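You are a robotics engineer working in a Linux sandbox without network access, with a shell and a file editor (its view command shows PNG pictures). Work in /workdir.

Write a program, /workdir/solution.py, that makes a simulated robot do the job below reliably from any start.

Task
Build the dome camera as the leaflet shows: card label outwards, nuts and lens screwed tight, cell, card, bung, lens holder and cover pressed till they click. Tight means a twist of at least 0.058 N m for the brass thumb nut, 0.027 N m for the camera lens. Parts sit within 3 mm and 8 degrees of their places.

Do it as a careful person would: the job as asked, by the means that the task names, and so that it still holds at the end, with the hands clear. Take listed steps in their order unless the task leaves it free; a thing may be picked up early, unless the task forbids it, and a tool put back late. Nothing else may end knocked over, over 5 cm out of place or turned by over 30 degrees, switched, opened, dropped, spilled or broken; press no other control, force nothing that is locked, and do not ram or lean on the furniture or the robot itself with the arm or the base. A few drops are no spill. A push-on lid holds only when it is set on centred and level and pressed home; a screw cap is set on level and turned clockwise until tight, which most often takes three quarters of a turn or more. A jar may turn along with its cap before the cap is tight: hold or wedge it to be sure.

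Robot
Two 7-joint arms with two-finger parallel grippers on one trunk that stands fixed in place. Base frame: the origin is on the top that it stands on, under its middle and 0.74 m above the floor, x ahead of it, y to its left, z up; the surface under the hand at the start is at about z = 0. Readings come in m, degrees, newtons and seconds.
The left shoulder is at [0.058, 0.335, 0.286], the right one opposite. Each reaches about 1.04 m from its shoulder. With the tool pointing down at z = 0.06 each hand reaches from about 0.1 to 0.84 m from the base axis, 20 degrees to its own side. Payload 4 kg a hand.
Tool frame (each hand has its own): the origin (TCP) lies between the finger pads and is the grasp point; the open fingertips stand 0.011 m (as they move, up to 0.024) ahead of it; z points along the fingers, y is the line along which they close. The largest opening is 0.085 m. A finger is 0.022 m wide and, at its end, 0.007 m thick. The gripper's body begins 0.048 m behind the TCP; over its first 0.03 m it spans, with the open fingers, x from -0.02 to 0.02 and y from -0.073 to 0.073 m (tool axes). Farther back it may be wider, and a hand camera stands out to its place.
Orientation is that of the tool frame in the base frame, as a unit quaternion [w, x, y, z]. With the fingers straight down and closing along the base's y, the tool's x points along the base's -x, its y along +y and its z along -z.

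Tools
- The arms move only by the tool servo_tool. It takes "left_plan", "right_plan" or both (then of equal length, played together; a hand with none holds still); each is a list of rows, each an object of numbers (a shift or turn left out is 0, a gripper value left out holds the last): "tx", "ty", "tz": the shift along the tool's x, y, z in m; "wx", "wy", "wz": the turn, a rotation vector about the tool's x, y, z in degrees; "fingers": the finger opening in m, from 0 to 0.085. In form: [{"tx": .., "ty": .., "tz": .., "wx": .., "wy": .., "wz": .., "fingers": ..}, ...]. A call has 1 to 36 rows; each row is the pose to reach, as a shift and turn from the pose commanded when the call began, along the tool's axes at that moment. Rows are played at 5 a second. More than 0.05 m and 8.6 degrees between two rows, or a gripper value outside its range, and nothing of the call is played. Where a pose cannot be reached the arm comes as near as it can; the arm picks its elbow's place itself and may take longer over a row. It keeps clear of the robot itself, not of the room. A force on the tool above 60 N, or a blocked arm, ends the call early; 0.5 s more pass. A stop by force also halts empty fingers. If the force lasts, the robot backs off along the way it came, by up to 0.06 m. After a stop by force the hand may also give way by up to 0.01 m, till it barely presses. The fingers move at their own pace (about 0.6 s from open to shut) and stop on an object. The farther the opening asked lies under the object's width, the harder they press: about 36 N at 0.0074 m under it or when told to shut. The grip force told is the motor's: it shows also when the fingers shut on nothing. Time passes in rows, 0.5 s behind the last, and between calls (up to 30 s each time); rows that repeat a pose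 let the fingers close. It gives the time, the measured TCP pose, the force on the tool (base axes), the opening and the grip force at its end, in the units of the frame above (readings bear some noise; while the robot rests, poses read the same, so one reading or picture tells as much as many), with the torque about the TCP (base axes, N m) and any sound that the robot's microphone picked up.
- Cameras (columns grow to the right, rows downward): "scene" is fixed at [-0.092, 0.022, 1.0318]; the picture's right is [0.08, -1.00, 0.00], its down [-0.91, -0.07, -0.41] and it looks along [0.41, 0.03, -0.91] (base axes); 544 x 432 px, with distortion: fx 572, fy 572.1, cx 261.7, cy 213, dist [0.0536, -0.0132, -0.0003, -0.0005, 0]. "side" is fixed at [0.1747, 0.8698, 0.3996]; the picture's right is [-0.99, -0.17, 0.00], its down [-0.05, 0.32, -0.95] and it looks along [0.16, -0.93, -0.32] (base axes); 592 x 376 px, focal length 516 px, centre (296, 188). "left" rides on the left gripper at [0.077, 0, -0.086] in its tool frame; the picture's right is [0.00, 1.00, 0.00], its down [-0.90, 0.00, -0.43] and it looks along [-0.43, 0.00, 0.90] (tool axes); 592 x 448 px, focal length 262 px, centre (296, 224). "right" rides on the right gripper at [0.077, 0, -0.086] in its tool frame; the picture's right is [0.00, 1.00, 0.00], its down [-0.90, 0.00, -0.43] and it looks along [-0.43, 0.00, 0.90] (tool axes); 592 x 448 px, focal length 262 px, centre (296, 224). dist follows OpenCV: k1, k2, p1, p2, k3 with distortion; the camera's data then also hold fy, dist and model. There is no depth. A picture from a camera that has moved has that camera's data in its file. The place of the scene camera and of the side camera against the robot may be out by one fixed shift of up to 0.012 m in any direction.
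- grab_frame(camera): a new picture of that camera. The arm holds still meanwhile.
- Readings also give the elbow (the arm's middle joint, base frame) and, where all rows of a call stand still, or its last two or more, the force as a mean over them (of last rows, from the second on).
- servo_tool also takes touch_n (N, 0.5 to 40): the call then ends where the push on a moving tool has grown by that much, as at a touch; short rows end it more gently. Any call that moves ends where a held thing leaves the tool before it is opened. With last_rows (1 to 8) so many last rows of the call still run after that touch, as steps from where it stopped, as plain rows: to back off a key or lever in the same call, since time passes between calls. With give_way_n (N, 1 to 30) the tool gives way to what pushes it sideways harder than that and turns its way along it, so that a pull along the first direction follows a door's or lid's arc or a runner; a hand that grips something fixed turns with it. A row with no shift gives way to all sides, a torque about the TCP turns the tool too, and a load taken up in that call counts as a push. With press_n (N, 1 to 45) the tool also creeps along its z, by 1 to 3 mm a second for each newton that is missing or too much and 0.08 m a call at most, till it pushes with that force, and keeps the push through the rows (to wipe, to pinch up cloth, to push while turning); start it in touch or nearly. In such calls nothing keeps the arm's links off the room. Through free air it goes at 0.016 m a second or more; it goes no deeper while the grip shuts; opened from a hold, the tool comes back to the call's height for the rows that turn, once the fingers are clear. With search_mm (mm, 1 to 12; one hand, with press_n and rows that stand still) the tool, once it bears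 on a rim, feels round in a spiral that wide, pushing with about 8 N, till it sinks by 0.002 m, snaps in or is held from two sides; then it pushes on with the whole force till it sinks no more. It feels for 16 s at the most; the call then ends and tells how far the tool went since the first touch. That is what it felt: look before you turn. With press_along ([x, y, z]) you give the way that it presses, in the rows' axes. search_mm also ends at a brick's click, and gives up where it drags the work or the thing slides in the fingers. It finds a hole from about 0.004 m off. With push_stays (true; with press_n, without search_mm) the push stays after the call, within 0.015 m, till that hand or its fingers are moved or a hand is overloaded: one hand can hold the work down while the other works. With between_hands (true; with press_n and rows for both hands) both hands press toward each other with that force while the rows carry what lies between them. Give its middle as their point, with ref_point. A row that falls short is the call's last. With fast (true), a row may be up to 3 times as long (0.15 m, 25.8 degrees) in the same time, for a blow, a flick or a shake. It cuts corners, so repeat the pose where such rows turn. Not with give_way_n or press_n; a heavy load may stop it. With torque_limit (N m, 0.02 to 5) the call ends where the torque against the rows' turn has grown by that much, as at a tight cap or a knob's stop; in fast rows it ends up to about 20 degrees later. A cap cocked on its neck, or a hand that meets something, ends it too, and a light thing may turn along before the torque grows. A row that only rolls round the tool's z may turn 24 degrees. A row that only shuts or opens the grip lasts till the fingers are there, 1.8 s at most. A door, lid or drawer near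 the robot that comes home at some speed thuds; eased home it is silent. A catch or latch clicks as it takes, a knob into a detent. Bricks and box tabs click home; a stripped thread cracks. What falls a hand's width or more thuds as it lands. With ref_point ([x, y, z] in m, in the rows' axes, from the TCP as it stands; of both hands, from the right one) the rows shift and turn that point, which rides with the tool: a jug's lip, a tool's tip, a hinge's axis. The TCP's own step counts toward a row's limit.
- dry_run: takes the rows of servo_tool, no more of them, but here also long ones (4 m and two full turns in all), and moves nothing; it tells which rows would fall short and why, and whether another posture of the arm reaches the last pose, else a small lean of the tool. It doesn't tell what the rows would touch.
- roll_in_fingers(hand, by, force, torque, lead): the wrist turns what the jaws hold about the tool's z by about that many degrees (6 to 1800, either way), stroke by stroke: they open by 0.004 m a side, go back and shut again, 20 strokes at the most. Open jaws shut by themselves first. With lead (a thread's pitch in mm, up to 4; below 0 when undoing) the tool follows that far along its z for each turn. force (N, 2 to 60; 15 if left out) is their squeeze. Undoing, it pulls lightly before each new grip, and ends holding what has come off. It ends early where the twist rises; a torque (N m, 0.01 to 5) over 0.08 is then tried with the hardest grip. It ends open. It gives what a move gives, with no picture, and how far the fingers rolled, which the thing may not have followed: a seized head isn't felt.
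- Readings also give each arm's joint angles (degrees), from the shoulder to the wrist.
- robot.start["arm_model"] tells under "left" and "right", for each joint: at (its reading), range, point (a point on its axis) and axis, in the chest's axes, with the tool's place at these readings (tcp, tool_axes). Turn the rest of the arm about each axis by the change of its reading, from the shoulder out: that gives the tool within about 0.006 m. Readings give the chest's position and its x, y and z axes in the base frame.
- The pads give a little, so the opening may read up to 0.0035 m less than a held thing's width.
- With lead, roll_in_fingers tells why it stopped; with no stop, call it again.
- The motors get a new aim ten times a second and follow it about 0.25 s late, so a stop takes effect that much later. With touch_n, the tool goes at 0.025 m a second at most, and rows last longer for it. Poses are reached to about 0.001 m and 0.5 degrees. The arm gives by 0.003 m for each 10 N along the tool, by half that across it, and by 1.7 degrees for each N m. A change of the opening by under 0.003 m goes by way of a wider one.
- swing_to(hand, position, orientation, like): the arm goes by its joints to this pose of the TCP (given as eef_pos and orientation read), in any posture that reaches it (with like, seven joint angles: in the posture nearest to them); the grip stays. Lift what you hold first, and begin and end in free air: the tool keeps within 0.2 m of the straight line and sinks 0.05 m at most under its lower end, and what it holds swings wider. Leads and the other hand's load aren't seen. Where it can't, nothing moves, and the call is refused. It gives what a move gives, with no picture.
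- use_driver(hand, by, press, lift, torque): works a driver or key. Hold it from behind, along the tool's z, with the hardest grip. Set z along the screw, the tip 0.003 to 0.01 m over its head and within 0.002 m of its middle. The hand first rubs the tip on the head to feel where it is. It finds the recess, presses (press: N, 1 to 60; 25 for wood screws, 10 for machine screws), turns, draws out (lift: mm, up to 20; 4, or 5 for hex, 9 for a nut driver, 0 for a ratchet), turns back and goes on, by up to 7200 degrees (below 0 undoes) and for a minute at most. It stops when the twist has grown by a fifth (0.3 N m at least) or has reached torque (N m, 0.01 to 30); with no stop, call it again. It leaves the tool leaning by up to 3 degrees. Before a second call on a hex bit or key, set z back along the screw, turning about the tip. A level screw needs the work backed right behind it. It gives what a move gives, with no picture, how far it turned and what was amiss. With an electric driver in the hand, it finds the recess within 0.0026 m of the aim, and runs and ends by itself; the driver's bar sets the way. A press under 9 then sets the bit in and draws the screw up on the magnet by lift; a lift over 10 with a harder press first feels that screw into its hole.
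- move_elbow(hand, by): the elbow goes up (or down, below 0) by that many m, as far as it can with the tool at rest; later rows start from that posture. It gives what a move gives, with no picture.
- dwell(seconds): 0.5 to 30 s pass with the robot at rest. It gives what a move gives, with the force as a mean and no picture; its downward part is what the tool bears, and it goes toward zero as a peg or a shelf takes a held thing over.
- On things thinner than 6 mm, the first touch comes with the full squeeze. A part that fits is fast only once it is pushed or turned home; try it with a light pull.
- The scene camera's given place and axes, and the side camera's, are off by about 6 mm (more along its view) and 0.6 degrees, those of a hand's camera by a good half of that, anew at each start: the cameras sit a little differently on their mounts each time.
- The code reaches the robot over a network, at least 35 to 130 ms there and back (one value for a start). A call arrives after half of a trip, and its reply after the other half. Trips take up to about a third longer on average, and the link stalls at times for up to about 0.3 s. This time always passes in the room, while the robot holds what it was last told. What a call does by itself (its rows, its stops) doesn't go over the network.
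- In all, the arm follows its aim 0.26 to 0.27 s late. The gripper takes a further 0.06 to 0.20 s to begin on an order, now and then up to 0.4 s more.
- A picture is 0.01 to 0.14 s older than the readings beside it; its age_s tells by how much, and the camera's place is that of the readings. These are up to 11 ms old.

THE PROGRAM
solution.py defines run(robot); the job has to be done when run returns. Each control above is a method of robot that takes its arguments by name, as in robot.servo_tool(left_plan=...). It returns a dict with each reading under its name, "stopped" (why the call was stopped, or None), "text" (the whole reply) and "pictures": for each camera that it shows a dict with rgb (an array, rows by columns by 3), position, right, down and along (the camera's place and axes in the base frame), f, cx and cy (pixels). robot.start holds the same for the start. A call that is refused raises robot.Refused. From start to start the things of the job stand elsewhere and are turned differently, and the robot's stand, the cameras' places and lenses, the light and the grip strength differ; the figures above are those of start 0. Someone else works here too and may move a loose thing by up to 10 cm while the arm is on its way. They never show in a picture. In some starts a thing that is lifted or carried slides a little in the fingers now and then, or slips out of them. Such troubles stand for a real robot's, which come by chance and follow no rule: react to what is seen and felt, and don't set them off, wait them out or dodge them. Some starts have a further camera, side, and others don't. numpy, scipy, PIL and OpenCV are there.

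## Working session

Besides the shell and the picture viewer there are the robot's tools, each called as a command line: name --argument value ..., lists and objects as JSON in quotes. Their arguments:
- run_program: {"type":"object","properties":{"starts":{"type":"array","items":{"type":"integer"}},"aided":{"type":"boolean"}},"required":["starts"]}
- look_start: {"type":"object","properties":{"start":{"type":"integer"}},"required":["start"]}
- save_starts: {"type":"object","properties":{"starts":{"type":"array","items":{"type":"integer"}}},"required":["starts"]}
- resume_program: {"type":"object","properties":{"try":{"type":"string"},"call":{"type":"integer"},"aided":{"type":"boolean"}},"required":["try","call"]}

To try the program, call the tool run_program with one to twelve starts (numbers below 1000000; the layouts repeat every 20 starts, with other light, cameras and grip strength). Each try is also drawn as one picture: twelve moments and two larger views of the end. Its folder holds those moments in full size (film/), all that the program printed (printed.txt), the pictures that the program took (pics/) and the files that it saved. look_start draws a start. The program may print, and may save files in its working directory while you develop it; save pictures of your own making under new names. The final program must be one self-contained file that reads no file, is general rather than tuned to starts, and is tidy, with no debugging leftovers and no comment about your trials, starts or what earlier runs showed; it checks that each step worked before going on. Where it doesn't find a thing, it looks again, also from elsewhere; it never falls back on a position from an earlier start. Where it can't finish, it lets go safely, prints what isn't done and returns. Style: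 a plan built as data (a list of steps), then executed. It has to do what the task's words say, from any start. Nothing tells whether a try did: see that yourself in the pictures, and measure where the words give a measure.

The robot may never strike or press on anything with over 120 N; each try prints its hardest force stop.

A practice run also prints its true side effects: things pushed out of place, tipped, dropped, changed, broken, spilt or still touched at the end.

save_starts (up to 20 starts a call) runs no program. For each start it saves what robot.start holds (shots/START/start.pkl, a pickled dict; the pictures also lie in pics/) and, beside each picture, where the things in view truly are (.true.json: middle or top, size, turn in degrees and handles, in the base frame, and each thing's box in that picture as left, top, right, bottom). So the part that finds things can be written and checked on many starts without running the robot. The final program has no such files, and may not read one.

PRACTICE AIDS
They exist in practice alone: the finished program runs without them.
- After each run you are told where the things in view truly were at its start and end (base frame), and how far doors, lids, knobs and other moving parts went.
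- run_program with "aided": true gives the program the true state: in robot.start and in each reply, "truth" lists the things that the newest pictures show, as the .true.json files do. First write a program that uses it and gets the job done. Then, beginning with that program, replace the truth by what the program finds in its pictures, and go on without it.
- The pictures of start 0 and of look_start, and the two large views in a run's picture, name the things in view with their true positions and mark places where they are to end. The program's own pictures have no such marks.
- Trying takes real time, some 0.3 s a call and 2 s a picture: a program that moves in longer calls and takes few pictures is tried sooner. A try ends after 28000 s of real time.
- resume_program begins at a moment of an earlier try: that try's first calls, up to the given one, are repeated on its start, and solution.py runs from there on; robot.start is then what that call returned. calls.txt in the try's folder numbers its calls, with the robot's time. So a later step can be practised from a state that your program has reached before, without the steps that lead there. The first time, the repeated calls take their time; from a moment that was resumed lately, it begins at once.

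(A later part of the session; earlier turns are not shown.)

```bash
cd /workdir; cat src/c_kit.py src/g_plan.py
```

```text
# ---------------------------------------------------------------- the kit

MAT_Z = 0.008
STUDS = ((-20, -20), (-20, 20), (21, 0))

# Each paint's log brightness against the mat and its log red and log blue over green; then how much its brightness,
# its strength and its hue vary. A paint often looks stronger than this, seldom paler.
PAINTS = {
    "white": ((0.33, 0.03, -0.06), (0.35, 0.08, 0.05)),
    "metal": ((0.05, 0.02, -0.03), (0.55, 0.12, 0.08)),
    "grey": ((-0.25, -0.01, 0.05), (0.28, 0.05, 0.045)),
    "slate": ((-0.47, -0.01, 0.04), (0.28, 0.06, 0.055)),
    "black": ((-0.78, 0.00, 0.01), (0.42, 0.09, 0.10)),
    "glass": ((-0.60, -0.08, 0.28), (0.42, 0.14, 0.10)),
    "purple": ((0.08, 0.23, 0.48), (0.40, 0.17, 0.08)),
    "orange": ((0.32, 0.52, -0.50), (0.32, 0.19, 0.16)),
    "brass": ((0.00, 0.20, -0.72), (0.48, 0.26, 0.09)),
    "yellow": ((0.25, 0.14, -0.80), (0.42, 0.27, 0.08)),
    "red": ((0.03, 0.72, -0.03), (0.35, 0.24, 0.10)),
    "blue": ((0.00, -0.35, 0.49), (0.40, 0.22, 0.09)),
    "green": ((0.10, -0.63, -0.41), (0.40, 0.28, 0.09)),
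}


def gauge(paint):
    """The matrix that measures a colour's difference from the paint in brightness, strength and hue."""
    colour, spreads = np.array(PAINTS[paint])
    hue = unit(colour * [0, 1, 1])
    return np.array([X, hue, np.cross(X, hue)]) / spreads[:, None]


def trace(piece):
    """Points on a piece's edges with the edges' directions; the piece lies left of its top edges."""
    points, ways = [], []
    if piece.round:
        for radius, sense in [(piece.half[0], 1)] + [(piece.bore, -1)] * (piece.bore > 0):
            spokes = circle(int(np.clip(radius / MM * 3, 10, 60)))
            points += [spokes * radius + Z * end * piece.half[2] for end in (1, -1)]
            ways += [np.cross(Z, spokes) * sense] * 2
    else:
        for way, side, up in ((X, Y, Z), (Y, -X, Z), (Z, X, Y)):
            count = int(min(np.abs(piece.half @ way) / MM * 0.8, 12))
            steps = (np.arange(count)[:, None] + 0.5) / max(count, 1) * 2 - 1
            for across, end in product((1, -1), (1, -1)):
                points.append((steps * way + across * side + end * up) * piece.half)
                ways.append(np.tile(-across * way, (count, 1)))
    return piece.pose.place(np.vstack(points)), np.vstack(ways) @ piece.pose.axes.T


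def coat(piece):
    """Points spread over a piece's faces, with their normals."""
    faces = []
    if piece.round:
        count = int(np.clip(piece.half[0] / MM * 1.6, 6, 30))
        radii = [(piece.half[0] + piece.bore) / 2] if piece.bore else [piece.half[0] * 0.3, piece.half[0] * 0.7]
        faces += [(circle(count) * radius + Z * end * piece.half[2], Z * end) for radius in radii for end in (1, -1)]
        levels = [level for level in (-0.55, 0, 0.55) if piece.half[2] > (0.004 if level else 0.002)]
        faces += [(circle(count) * piece.half[0] + Z * level * piece.half[2], circle(count)) for level in levels]
    else:
        for axis, end in product(range(3), (1, -1)):
            counts = np.minimum((np.roll(piece.half, -axis)[:2] + 0.0015) // 0.0025, 7)
            grid = np.reshape(list(product(*((np.arange(count) + 0.5) / count * 2 - 1 for count in counts), [end])), (-1, 3))
            faces.append((np.roll(grid, axis, 1) * piece.half, np.roll(Z * end, axis)))
    return (piece.pose.place(np.vstack([points for points, _ in faces])),
            np.vstack([np.broadcast_to(normal, points.shape) for points, normal in faces]))


class Kind:
    """A kind of part: its pieces about the middle of its foot, and how many the kit holds.

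    A piece without paint shows by its edges alone, and the bulk not even by these. The look repeats after a turn by the
    period; 0 means round.
    """

    def __init__(self, name, pieces, count=1, period=0, bulk=()):
        self.name, self.pieces, self.count, self.period, self.bulk = name, pieces, count, period, list(bulk)
        self.corners = np.vstack([piece.corners() for piece in pieces + self.bulk])
        self.height, self.radius = self.corners[:, 2].max(), np.abs(self.corners[:, :2]).max()
        self.large = bool(self.radius > 0.02)
        painted = [piece for piece in pieces if piece.paint]
        traces, coats = [trace(piece) for piece in pieces], [coat(piece) for piece in painted]
        self.edges, self.ways = (np.vstack(column) for column in zip(*traces))
        self.bright = np.concatenate([(points[:, 2] > piece.corners()[:, 2].max() - 1e-6) & (piece.paint == "white")
                                      for piece, (points, _) in zip(pieces, traces)])
        self.skin, self.normals = (np.vstack(column) for column in zip(*coats))
        paints = [piece.paint for piece, (points, _) in zip(painted, coats) for _ in points]
        self.colours, self.gauges = np.array([PAINTS[paint][0] for paint in paints]), np.array([gauge(paint) for paint in paints])


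@dataclass(eq=False)
class Part:
    kind: Kind
    pose: Pose
    score: float = 0.0
    checked: bool = False

    @property
    def middle(self):
        return self.pose.place(Z * self.kind.height / 2)

    @property
    def merit(self):
        """The score, marked down for a stance that is seldom met with."""
        odds = (1, 0.68, 0.68, 0.8) if self.kind in SCATTERED else (1, 0.8, 0.8, 0.9)
        return self.score * np.interp(self.pose.tilt, (5, 9, 60, 80), odds)

    def reversed(self):
        """The part turned end for end."""
        return replace(self, pose=self.pose @ Pose(Z * self.kind.height, turn(X * 180)))

    def solids(self):
        return [piece.moved(self.pose) for piece in self.kind.pieces + self.kind.bulk]


def board(paint, *fittings):
    return [block((-28, 28), (-28, 28), (0, 1.6), paint), *fittings] + [post(x, y, 2.5, (1.6, 1.61)) for x, y in STUDS]


BASE = Kind("base", [post(0, 0, 62.2, (14, 22.5), "white", 60.2), post(6, -45.3, 9.7, (14, 24), "black", 7.6),
                     post(6, 45.3, 9.1, (14, 23.5), "white", 7.1), post(45.2, -22, 10, (14, 23.5), "white", 6.2),
                     block((-49.5, -43.7), (-14.4, 14.4), (14, 29), "metal")]
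            + [post(x, y, 4.4, (14, 20.5), "white") for x, y in STUDS] + [post(x, y, 1.9, (20.5, 43), "metal") for x, y in STUDS],
            period=360)
CELL = Kind("cell", [post(0, 0, 7, (0, 25), "purple"), post(0, 0, 5.5, (25, 25.3), "metal")])
CAPSULE = Kind("capsule", [post(0, 0, 6.5, (0, 24), "orange")])
GROOVES = Kind("capsule's grooves", [post(0, 0, 6.55, zs, "orange") for zs in ((14.4, 18.5), (16.9, 21))])
BUNG = Kind("bung", [post(0, 0, 5.6, (0, 9), "grey"), post(0, 0, 9.3, (9, 19), "grey")])
CARD = Kind("card", [block((-1.05, 1.05), (-12, 12), (0, 32), "blue"), block((-1.15, -1.05), (-10, 10), (17.5, 30.5), "white"),
                     block((1.05, 1.15), (-10, 10), (0.5, 7), "brass")], period=360)
BLUE_BOARD = Kind("blue board", board("blue", block((-7, 7), (-9, 9), (1.6, 11), "yellow"),
                                      block((-22.5, -15.5), (-7, 7), (1.6, 2.8), "slate"),
                                      block((1.5, 10.5), (14.5, 23.5), (1.6, 2.8), "slate"),
                                      *(post(x, -20, 3.1, (1.6, 9), "metal") for x in (-0.5, 8.5))), period=360)
SPACER = Kind("spacer", [post(0, 0, 6, (0, 12), "white", 2.3)], 3)
GREEN_BOARD = Kind("green board", board("green", block((-25, -20), (-8, 8), (1.6, 4.6), "white"),
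                                        block((-1, 11), (15, 25), (1.6, 2.8), "slate"),
                                        block((-2, 12), (-24, -16), (1.6, 2.8), "slate"),
                                        *(block(xs, ys, (1.6, 5.6), "black") for edge in ((10.5, 12.3), (-12.3, -10.5))
                                          for xs, ys in ((edge, (-12.3, 12.3)), ((-12.3, 12.3), edge)))), period=360)
NUT = Kind("nut", [post(0, 0, 6.75, (0, 10), "brass", 2.2)], 3)
HOLDER = Kind("lens holder", [block((-10, 10), (-10, 10), (0, 12), "black"), post(0, 0, 8.6, (12, 20), "black", 6.3)],
              period=90)
RING = Kind("lamp ring", [post(0, 0, 25, (0, 5.5), "red", 9.5)] + [post(x, y, 2, (5.5, 6.3)) for x, y, _ in circle(12) * 20.5], period=30)
LENS = Kind("lens", [post(0, 0, 5.8, (0, 7), "black"), post(0, 0, 9.9, (7, 20.5), "black"),
                     post(0, 0, 8.6, (20.5, 21), "metal", 7), post(0, 0, 7, (20.5, 20.9), "glass")])
COLLAR = Kind("collar", [post(0, 0, 15.5, (0, 18), "slate", 11)])
COVER = Kind("cover", [post(0, 0, 66, (0, 29), "white"), post(0, 0, 27.5, (47, 48), "slate")],
             bulk=[post(0, 0, 60, (29, 40)), post(0, 0, 44, (40, 46)), post(0, 0, 27.5, (46, 90))])
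SCATTERED = (CELL, CAPSULE, BUNG, SPACER, NUT, HOLDER, LENS, COLLAR)
KIT = SCATTERED + (CARD, BLUE_BOARD, GREEN_BOARD, RING, COVER)


# ---------------------------------------------------------------- choosing a grasp

APPROACH, LIFT = 0.06, 0.02
TO_PICK, TO_SQUEEZE_IN, TO_RELEASE = 0.012, 0.006, 0.003
HANDOVER_Z = 0.075


@dataclass
class Grip:
    """How a kind of part is held.

    In mm: its width between the pads, the band of its height on which they can bear, and the heights over its foot that
    the fingertips may have, the best first. In degrees: the turn after which it fits its place again, and the yaws and
    leans that the hand may take.
    """
    width: float
    band: tuple
    tips: tuple
    symmetry: int = 15
    yaws: tuple = (0,)
    leans: tuple = (0,)

    @property
    def spins(self):
        return [Pose(np.zeros(3), turn(Z * yaw)) for yaw in range(0, 360, self.symmetry)]


FLAT_TIPS = (-3, -1, 0.6)
GRIPS = {
    CELL: Grip(14, (0, 25), (14, 18)),
    CAPSULE: Grip(13, (0, 24), (12, 17)),
    BUNG: Grip(18.8, (9, 19), (11, 14)),
    CARD: Grip(2.1, (0, 32), (20, 24), 360, (90, -90), tuple(range(-50, 51, 10))),
    BLUE_BOARD: Grip(56, (0, 1.6), FLAT_TIPS, 360, (90, -90, 0, 180)),
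    GREEN_BOARD: Grip(56, (0, 1.6), FLAT_TIPS, 360, (90, -90, 0, 180)),
    SPACER: Grip(12, (0, 12), (4, 8)),
    NUT: Grip(13.8, (0, 10), (5.3,)),
    HOLDER: Grip(20, (0, 12), (5.5, 8), 90),
    RING: Grip(50, (0, 5), (-1, 1.5), 360, tuple(range(0, 360, 15))),
    LENS: Grip(20, (7, 20.5), (10, 14)),
    COLLAR: Grip(30.6, (0, 18), (6, 12)),
    COVER: Grip(55.5, (55, 65), (54,)),
}


@dataclass(eq=False)
class Hold:
    """The tool's pose in a part's frame and the width between its pads, with a cost.

    For a thin part that lies flat the fingertips scrape along the ground. On the mat the part is let go at the tilt.
    """
    pose: Pose
    width: float
    cost: float
    scrapes: bool = False
    tilt: float = 0.0

    def drop(self, kind):
        """How far the part has to fall when it is let go, as the fingertips stand out below it."""
        up, tips = turn(Y * self.tilt)[2], self.pose.place(fingertips(self.width))
        return max(0, (kind.corners @ up).min() - (tips @ up).min() + 0.001)


@dataclass
class Move:
    """A way to carry a part to a goal in the base's frame: its seat, a spot for staging, or where a relay takes it on."""
    hand: Hand
    part: Part
    grasp: Pose
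    hold: Hold
    spare: float
    goal: Pose
    staging: bool = False
    relay: "Move" = None


def visit(pose):
    """The way down to a pose and off again."""
    lifted = pose.shifted(Z * LIFT)
    return [pose.backed(APPROACH / 2), pose, lifted, lifted.backed(APPROACH / 2), lifted.backed(APPROACH)]


@lru_cache(maxsize=None)
def fingertips(*openings):
    """Points round the ends of the pads at these openings."""
    rim = mm(*[(x, 0, 0) for x in (-11, -4, 4, 11)], *product((-11, 11), [0], (-4, -8, -12, -16)))
    return np.vstack([rim + Y * side * (opening / 2 + thick) + Z * tip_reach(opening)
                      for opening, side, thick in product(openings, (1, -1), (0, 0.007))])


def plain_holds(kind):
    """The holds in which the part can be fitted."""
    grip = GRIPS[kind]
    return [Hold(Pose(Z * tips * MM, tool_axes(yaw, lean)).backed(tip_reach(grip.width * MM)), grip.width * MM,
                 abs(lean) / 4 + 10 * rank, grip.band[1] - tips < 2)
            for (rank, tips), yaw, lean in product(enumerate(grip.tips), grip.yaws, grip.leans)]


def edge_holds():
    """The holds of the card by its long edges, from either face, which leave its upper end free."""
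    width, half = 2 * CARD.radius, CARD.pieces[0].half[0]
    return [Hold(Pose(Z * 0.007 + X * face * (tips * MM - half), turn(Y * face * 90) @ tool_axes(yaw)).backed(tip_reach(width)),
                 width, 10 * rank, tips > 0)
            for (rank, tips), face, yaw in product(enumerate(FLAT_TIPS), (1, -1), (0, 180))]


def slanted_holds(kind, pitch, tilt):
    """The holds at that pitch in the part's frame from which it can be let go at the tilt, the best first."""
    grip, axes, holds = GRIPS[kind], tool_axes(0, pitch), []
    line, tip = np.linspace(*grip.band, 21)[:, None] * Z * MM, tip_reach(grip.width * MM)
    for across, depth in product(np.arange(-13.5, 14, 1.5), np.arange(-3, 12, 1.0)):
        pose = Pose(line.mean(axis=0) - axes @ (mm(across, 0, -depth) + Z * tip), axes)
        x, _, z = pose.local(line).T
        bearing = np.ptp(grip.band) * np.mean((np.abs(x) < 0.010) & (z < tip - 0.001))
        if bearing >= min(2, 0.9 * np.ptp(grip.band)):
            hold = Hold(pose, grip.width * MM, tilt ** 2 / 400 + abs(pitch - tilt) / 25 + abs(across) / 50 + 25 / bearing, tilt=tilt)
            drop = hold.drop(kind)
            holds += [replace(hold, cost=hold.cost + drop / MM)] * int(drop < 0.0055)
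    return sorted(holds, key=lambda hold: hold.cost)


class Planner:
    """Chooses the hand and the grasp for a part, and a new one after a grasp that went wrong."""

    def __init__(self, hands, bench):
        self.hands, self.bench, self.spoilt = hands, bench, []

    def ranked(self, hands, options, part, width, spare):
        """The options (cost, tool pose, details) that a hand can take without touching anything, the best first."""
        solids, barred = self.bench.everything(part) + [hand.column for hand in self.hands], set()
        shape = np.vstack([hand_points(width), hand_points(width + spare)])
        margins = np.clip((-0.02 - shape[:, 2]) * 0.15, 0, 0.008)
        queue = [(cost + hand.effort(pose) / 8 + self.doubt(hand, pose), index, False, hand, pose, details)
                 for index, (hand, (cost, pose, details)) in enumerate(product(hands, options))]
        heapify(queue)
        while queue:
            cost, index, measured, hand, pose, details = heappop(queue)
            place = (hand, *np.round(pose.at / 0.03), *np.round(pose.axes, 1).ravel())
            if place in barred:
                continue
            if not measured:
                gap = min(clearance(solids, pose.place(shape) + Z * rise, margins, below=0.0003) for rise in (0, LIFT))
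                if gap > 0.0003:
                    heappush(queue, (cost + 10 * max(0, 1 - gap / 0.006) ** 2, index, True, hand, pose, details))
                continue
            if hand.can_reach(pose.backed(APPROACH), width + spare, visit(pose), part):
                yield hand, pose, details
            barred.add(place)

    def doubt(self, hand, pose):
        return 4 * sum(move.hand is hand and np.linalg.norm(move.grasp.at - pose.at) < 0.02
                       and np.linalg.norm(rotvec_of(move.grasp.axes.T @ pose.axes)) < 35 for move in self.spoilt)

    def moves(self, hands, part, picks, spare, goals_for):
        """The moves, best first, that join one of the picks (cost, tool pose, hold) to one of its goals (cost, pose)."""
        tried = set()
        for hand, grasp, hold in self.ranked(hands, picks, part, picks[0][2].width, spare) if picks else ():
            if (hand, hold) not in tried:
                tried.add((hand, hold))
                places = [(cost, self.bench.base @ goal @ hold.pose, goal) for cost, goal in goals_for(hand, hold)]
                places = [(cost + abs(wrap(pose.yaw - grasp.yaw)) / 120, pose, goal) for cost, pose, goal in places]
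                for _, _, goal in self.ranked([hand], places, part, hold.width, TO_RELEASE):
                    yield Move(hand, part, grasp, hold, spare, goal)

    def choose(self, part, seat, may_stage):
        """The next move for a part: to its seat if possible, and with the fingers well open if possible."""
        for spare in (TO_PICK, TO_SQUEEZE_IN):
            steady = part.pose.tilt < (60 if part.kind is CARD else 5)
            move = self.to_seat(self.hands, part, plain_holds(part.kind), seat, spare) if steady else None
            if move is None and may_stage:
                move = self.to_other_hand(part, seat, spare) if part.kind is CARD else self.to_mat(part, spare)
            if move:
                return move
        raise Trouble("no hand can take hold of it")

    def to_seat(self, hands, part, holds, seat, spare):
        """A move that takes the part straight to its seat in one of these holds, or None."""
        spins = GRIPS[part.kind].spins
        picks = [(hold, part.pose @ spin @ hold.pose) for hold in holds for spin in spins]
        picks = [(hold.cost + (180 - pose.tilt) / 4, pose, hold) for hold, pose in picks]
        return next(self.moves(hands, part, picks, spare, lambda hand, hold: [(0, seat @ spin) for spin in spins]), None)

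    def to_other_hand(self, part, seat, spare):
        """A move that holds the card up by its edges, so that the other hand can take it by its faces; or None."""
        picks = [(hold.cost, part.pose @ hold.pose, hold) for hold in edge_holds()]
        spots, pinches = self.free_spots(part), [hold for hold in plain_holds(CARD) if hold.cost < 3]

        def goals_for(hand, hold):
            normal = unit(-Z - Y * hand.side) * hold.pose.axes[0, 2]
            top = unit(Z - Y * hand.side)
            return [(cost + 10 * abs(spot[1]) + abs(yaw) / 30,
                     self.bench.base.inverse() @ Pose(np.r_[spot[:2], HANDOVER_Z], turn(Z * yaw) @ np.c_[normal, np.cross(top, normal), top]))
                    for cost, spot in spots for yaw in (0, 30, -30)]

        for move in islice(self.moves(self.hands, part, [pick for pick in picks if pick[1].tilt > 120], spare, goals_for), 30):
            move.relay = self.to_seat([move.hand.other], Part(CARD, self.bench.base @ move.goal), pinches, seat, TO_PICK)
            if move.relay:
                return move
        return None

    def to_mat(self, part, spare):
        """A move that stands the part up on a free spot of the mat, or else lays it down there; or None.

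        A stubby part may be let go at a tilt, from which it rights itself.
        """
        kind, grip = part.kind, GRIPS[part.kind]
        tips = fingertips(grip.width * MM + spare, grip.width * MM)
        near = [solid for solid in self.bench.everything(part) if solid.distance(part.middle[None])[0] < kind.radius + 0.04]
        steady = 0.45 * np.degrees(np.arctan(kind.pieces[0].half[0] / (kind.height / 2)))
        tilts = [0] + [tilt for tilt in (10, -10, 20, -20, 90, -90) if part.pose.tilt > 45 and not steady < abs(tilt) < 90]
        sides = [part.pose @ spin @ Pose(np.zeros(3), turn(Z * yaw)) for spin in grip.spins for yaw in grip.yaws]
        picks = [(hold.cost + 20, part.pose @ hold.pose, hold) for hold in plain_holds(kind) if hold.scrapes and part.pose.tilt < 5]
        for pitch in range(-180, 180, 10):
            fingers = tool_axes(0, pitch)[:, 2]
            spun = [pose for pose in sides if pose.axes[2] @ fingers < -0.55 and abs(pose.axes[2, 1]) < 0.52]
            for holds in (slanted_holds(kind, pitch, tilt) for tilt in tilts if spun and -55 <= pitch - tilt <= 42):
                points = np.reshape([hold.pose.place(tips) for hold in holds], (-1, 3))
                for pose in spun:
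                    gaps = np.min([solid.distance(pose.place(points)) for solid in near + [TABLE]], axis=0).reshape(-1, len(tips))
                    slant = 12 * abs(pose.axes[2, 1]) + 4 * (1 + pose.axes[2] @ fingers)
                    picks += [(holds[i].cost + slant, pose @ holds[i].pose, holds[i]) for i in np.flatnonzero(gaps.min(axis=1) > 0.001)[:6]]
        spots = self.free_spots(part)

        def goals_for(hand, hold):
            floor = MAT_Z + hold.drop(kind)
            return [(cost, self.bench.base.inverse() @ resting(kind, turn(Z * yaw) @ turn(Y * hold.tilt), spot, floor).pose)
                    for cost, spot in spots for yaw in range(0, 360, 30)]

        return next((replace(move, staging=True) for move in self.moves(self.hands, part, picks, spare, goals_for)), None)

    def free_spots(self, part):
        """Places on the mat with room for a hand round the part, each with a cost that grows away from the base."""
        bench = self.bench
        standing = [solid for solid in bench.everything(part) if solid.bounds[1][2] > MAT_Z + 0.002]
        grid = mm(*product(range(-80, 141, 30), range(-330, 331, 30), [12]))
        return [(10 * np.linalg.norm(offset), bench.mat.place(offset)) for offset in grid
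                if clearance(standing, bench.mat.place(offset)[None], max(1.4 * part.kind.radius + 0.01, 0.036)) > 0]
```

```bash
cd /workdir; cat src/h_build.py
```

```text
# ---------------------------------------------------------------- building

CARRY_Z = 0.05
ARM_GIVE = 0.00015


@dataclass
class Step:
    """A part goes to its place on the base (mm).

    The heights (mm) are those of its foot: where it meets its socket, where a light push leaves it, and where it ends.
    It is left lying, pressed till it clicks, or screwed on a thread of some pitch (mm) till the twist (N m) is reached.
    The fingertips can press on it at the opening of its rim (mm).
    """
    kind: Kind
    place: tuple
    mouth: float
    rest: float
    height: float
    clicks: bool = False
    pitch: float = 0.0
    twist: float = 0.0
    rim: float = 0.0

    @property
    def seat(self):
        return Pose(mm(*self.place, self.height))


class Builder:
    """Carries out the steps."""

    def __init__(self, robot):
        self.link, self.bench = Link(robot), Bench()
        self.hands = left, right = [Hand(self.link, name, self.bench) for name in ("left", "right")]
        left.other, right.other = right, left
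        self.finder, self.planner = Finder(self.hands, self.bench), Planner(self.hands, self.bench)
        self.done, self.move = [], None

    def do(self, step):
        """Carries out one step. After a mishap the part is looked for and taken up anew."""
        self.link.latched &= not step.clicks
        for _ in range(10):
            part, self.move = self.finder.locate(step.kind), None
            try:
                seat = self.attempt(step, part)
            except Trouble as trouble:
                print(f"Trying the {step.kind.name} again: {trouble}.")
                part.score, seat = min(part.score, FAIR), None
                self.recover(self.move)
            if seat:
                self.bench.fit(Part(step.kind, seat))
                self.done.append(step)
                return self.relatch()
        raise Trouble(f"the {step.kind.name} does not go into its place")

    def attempt(self, step, part):
        """One go at a step. Gives the seat that the part has taken, or None if it was only stood up on the mat."""
        seat = self.seated(part, step)
        if seat and not step.twist:
            if step.clicks:
                self.push(step, (12, 20, 30, 40))
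            return seat
        move = self.planner.choose(part, step.seat, may_stage=not seat)
        self.take(move)
        if not seat:
            self.lift(move.hand)
            if move.staging:
                return self.set_down(move.hand, self.bench.base @ move.goal)
            move = self.hand_over(move) if move.relay else move
            self.insert(move.hand, step, move.goal)
        self.fasten(move.hand, step, move.goal)
        if not (seat or step.clicks):
            self.finder.confirm(move.hand, Part(step.kind, move.goal))
        return move.goal

    def seated(self, part, step):
        """The seat in which the part already is, in the base's frame, or None."""
        pose = self.bench.base.inverse() @ part.pose
        seat = min((step.seat @ spin for spin in GRIPS[part.kind].spins), key=lambda seat: abs(wrap(seat.yaw - pose.yaw)))
        square = part.kind.period < 90 or abs(wrap(seat.yaw - pose.yaw)) < 6
        return seat if square and pose.tilt < 7 and flat_distance(pose.at, seat.at) < 0.0025 and pose.at[2] < (step.rest + 3) * MM else None

    def take(self, move):
        """Closes the fingers on the part."""
        self.move, hand, part, width = move, move.hand, move.part, move.hold.width
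        opening, grasp = min(WIDE, width + move.spare), move.grasp
        hand.go(grasp.backed(APPROACH), opening, visit(grasp))
        above = tip_reach(opening) + 0.006 - grasp.local(part.pose.place(part.kind.corners))[:, 2].min()
        hand.move(grasp.backed(above), opening)
        if part.kind is not COVER and width > 0.005:
            grasp = grasp.shifted(self.finder.shift_of(part, hand.look()))
        hand.settle(grasp.backed(above))
        hand.servo(between(hand.aim, grasp), touch_n=4)
        if np.linalg.norm(hand.pose.at - grasp.at) > 0.003:
            raise Trouble("the fingers met something")
        hand.settle(grasp)
        if move.hold.scrapes:
            hand.grip(width + 0.004)
            hand.servo([hand.aim.backed(-depth * MM) for depth in (0.5, 1, 1.5, 2)], touch_n=1.5)
        hand.grip(0)
        if abs(hand.opening - width) > min(0.004, width / 2):
            self.bench.empty_grasps.append(part)
            raise Trouble("it is not between the fingers")
        self.bench.loose = [other for other in self.bench.loose if other is not part]
        hand.width = hand.opening
        hand.load = Part(part.kind, move.hold.pose.inverse().shifted(hand.pose.local(grasp.at) * [1, 0, 1]))

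    def check_load(self, hand):
        if not hand.holds():
            raise Trouble("it slipped out of the fingers")

    def lift(self, hand, rise=LIFT):
        """Draws the held part straight up, and then back till it is clear of what lies about."""
        raised = hand.pose.shifted(Z * rise)
        hand.servo(between(hand.aim, raised), touch_n=12)
        self.check_load(hand)
        if hand.pose.at[2] < raised.at[2] - 0.005:
            raise Trouble("it is stuck")
        lowest = hand.pose.place(hand.shape(hand.opening))[:, 2].min()
        hand.move(hand.aim.backed(np.clip((lowest - CARRY_Z) / hand.aim.axes[2, 2], 0.005, APPROACH)))

    def bring(self, hand, goal, rise):
        """Carries the held part to that far above its goal."""
        last = goal @ hand.load.pose.inverse()
        hand.go(last.shifted(Z * rise), onward=visit(last))
        self.check_load(hand)

    def hand_over(self, move):
        """Passes the held part to the other hand. Gives the move with which that hand goes on."""
        giver, relay = move.hand, move.relay
        self.bring(giver, relay.part.pose, 0)
        giver.settle(giver.aim)
        self.take(relay)
        giver.load = None
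        giver.grip(move.hold.width + TO_PICK)
        giver.move(giver.aim.backed(APPROACH))
        self.check_load(relay.hand)
        return relay

    def lower(self, hand, goal, start):
        """Lowers the held part from that far above its goal till it bears on something."""
        last = goal @ hand.load.pose.inverse()
        hand.settle(last.shifted(Z * start), 0.0003)
        hand.servo([last.shifted(Z * rise) for rise in np.linspace(start, -0.004, int(start / 0.002) + 3)[1:]], touch_n=3)
        self.check_load(hand)

    def press(self, hand, force, rows=8, **options):
        """Presses straight down, and gives way to any load from the side."""
        side = hand.read("wrist_force") * [1, 1, 0]
        eased = hand.aim.shifted(side * ARM_GIVE * (np.linalg.norm(side) > 3 and not options))
        return hand.servo([eased] * rows, press_n=force, press_along=(-hand.aim.axes[2]).tolist(), **options)

    def insert(self, hand, step, goal):
        """Brings the held part to its socket and feels it in."""
        top = max(solid.bounds[1][2] for solid in self.bench.built())
        self.bring(hand, self.bench.base @ goal, top + 0.011 - goal.at[2])
        self.finder.follow_base(hand)
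        self.lower(hand, self.bench.base @ goal, (step.mouth + 5 - step.height) * MM)
        if hand.foot < (step.mouth - 2) * MM:
            self.press(hand, 6, 6)
        sank = False
        for search in (3, 5):
            self.check_load(hand)
            if hand.foot < (step.rest + (5 if sank else 2)) * MM or step.clicks and self.link.latched:
                return
            sank = "sank" in str(self.press(hand, 6, 5, search_mm=search)["stopped"]) and hand.foot < (step.mouth - 2) * MM
        self.check_load(hand)
        if hand.foot > (step.mouth - 2 if step.clicks else min(step.mouth - 2, step.rest + 5)) * MM:
            raise Trouble("it does not find its socket")

    def release(self, hand, spare):
        """Takes the weight off, lets go and withdraws. Gives the part as it was left."""
        self.press(hand, 1, 6)
        part, hand.load = Part(hand.load.kind, hand.pose @ hand.load.pose, SURE, True), None
        hand.grip(hand.width + spare + 0.007 * (part.kind is COVER) + 0.0006)
        hand.move(hand.aim.backed(APPROACH))
        return part

    def set_down(self, hand, goal):
        """Sets the held part down on the mat, or where it came from."""
        self.bring(hand, goal, 0.04)
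        self.lower(hand, goal, 0.02)
        if hand.foot > goal.at[2] + 0.004:
            self.press(hand, 6, 5, search_mm=3)
        self.bench.note(self.release(hand, TO_SQUEEZE_IN))

    def recover(self, move):
        """After a mishap: a part still held goes back, the hands come clear, and a part that fell is looked for."""
        if move is None:
            return
        self.planner.spoilt.append(move)
        hand, trail = move.hand, np.linspace(move.grasp.at, move.hand.pose.at, 8)
        with suppress(Trouble):
            if hand.holds():
                self.lift(hand, max(0.01, 0.075 - hand.foot))
                self.set_down(hand, self.bench.home(CARD) if move.part.pose.at[2] > 0.06 else move.grasp @ move.hold.pose.inverse())
        self.let_go(hand)
        self.let_go(hand.other)
        self.finder.search(trail)

    def let_go(self, hand):
        """Lowers what is held onto whatever is under it, and brings the open hand up clear."""
        with suppress(Trouble):
            if hand.holds():
                hand.servo(between(hand.aim, hand.aim.shifted(-Z * hand.foot)), touch_n=3)
                self.bench.note(self.release(hand, TO_RELEASE))
        hand.load = None
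        with suppress(Trouble):
            if hand.pose.at[2] < EXITS[0][0] - 0.02:
                hand.grip(hand.opening + TO_RELEASE * (hand.read("finger_force") > 5))
                hand.move(hand.aim.backed(APPROACH))

    def fasten(self, hand, step, goal):
        """Makes the held part fast in its seat and lets go."""
        self.bench.note(Part(step.kind, self.bench.base @ goal, SURE, True))
        if step.twist:
            return self.screw(hand, step, goal)
        for force in (8, 13, 18) * step.clicks:
            if not self.link.latched:
                self.press(hand, force)
        self.release(hand, TO_RELEASE)
        if step.clicks and not self.link.latched:
            raise Trouble("it needs a harder push than the grip bears")

    def screw(self, hand, step, goal):
        """Turns the part on its thread till it is tight. A stop that comes early has to come twice."""
        self.press(hand, 2, 6)
        opening, hand.load = hand.opening + 0.008, None
        expected, rolled, stops, why = 360 * (step.rest - step.height) / step.pitch, 0, 0, ""
        while stops <= (rolled < 0.85 * expected) and rolled < 2 * expected + 720 and "nothing" not in why:
            if hand.opening > opening - 0.004:
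                hand.settle(Pose(np.r_[self.bench.base.place(goal.at)[:2], hand.aim.at[2]], tool_axes(hand.aim.yaw)))
            reply = self.link.call("roll_in_fingers", hand=hand.name, by=720, force=20, torque=step.twist, lead=step.pitch)
            hand.aim, why = hand.pose, str(reply["stopped"])
            rolled += max(reply.get("fingers rolled", 0), 45)
            stops = stops + 1 if "twist" in why else 0
        hand.grip(opening)
        hand.move(hand.aim.backed(APPROACH))
        if not stops:
            raise Trouble("it does not come tight")

    def push(self, step, forces):
        """Presses on the step's part with the fingertips, ever harder, till a catch has snapped."""
        opening, top = step.rim * MM, self.bench.base.place(mm(*step.place, step.rest) + Z * step.kind.height)
        options = [(0, Pose(top + Z * 0.003, tool_axes(yaw)).backed(tip_reach(opening)), None) for yaw in range(0, 360, 15)]
        for hand, pose, _ in islice(self.planner.ranked(self.hands, options, None, opening, 0), int(not self.link.latched)):
            hand.go(pose.backed(APPROACH), opening, visit(pose))
            hand.settle(pose.backed(0.003))
            hand.servo([pose.backed(-depth * MM) for depth in range(-1, 11, 2)], touch_n=2)
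            for force in forces:
                if not self.link.latched:
                    self.press(hand, force)
            self.press(hand, 1, 6)
            hand.move(hand.aim.backed(APPROACH))
        if not self.link.latched:
            raise Trouble("it does not click")

    def relatch(self):
        """If a catch has sprung open under later parts, it is pressed home again through the uppermost that can pass it on."""
        try:
            self.push(next(step for step in reversed(self.done) if not step.twist), (3, 8, 15))
        except Trouble:
            print(f"A catch under the {self.done[-1].kind.name} has sprung open and does not click again.")

    def withdraw(self):
        for hand in self.hands:
            self.let_go(hand)
        for hand in self.hands:
            with suppress(Trouble):
                hand.park()


PLAN = [
    Step(CELL, SOCKETS[CELL], 24, 15, 14, clicks=True),
    Step(CAPSULE, SOCKETS[CAPSULE], 23.5, 14, 14),
    Step(BUNG, SOCKETS[BUNG], 23.5, 18.5, 16.3, clicks=True),
    Step(CARD, (-46.6, 0), 29, 16, 16, clicks=True),
    Step(BLUE_BOARD, (0, 0), 43, 20, 20),
    *(Step(SPACER, stud, 43, 21.7, 21.7) for stud in STUDS),
    Step(GREEN_BOARD, (0, 0), 43, 33.6, 33.6),
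    *(Step(NUT, stud, 43, 39.2, 35.2, pitch=0.8, twist=0.12) for stud in STUDS),
    Step(HOLDER, (0, 0), 39.2, 35.2, 35.2, clicks=True),
    Step(RING, (0, 0), 55.2, 47.3, 47.3, rim=36),
    Step(LENS, (0, 0), 54, 50.3, 48.2, pitch=0.5, twist=0.07),
    Step(COLLAR, (0, 0), 69.2, 53, 53, rim=22),
    Step(COVER, (0, 0), 22.5, 15.3, 14, clicks=True),
]


def run(robot):
    builder = Builder(robot)
    try:
        builder.finder.survey()
        for step in PLAN:
            builder.do(step)
        print("The dome camera is built.")
    except Exception as trouble:
        print(f"Stopped, because {trouble}. Not fitted: {', '.join(step.kind.name for step in PLAN[len(builder.done):])}.")
    builder.withdraw()
```

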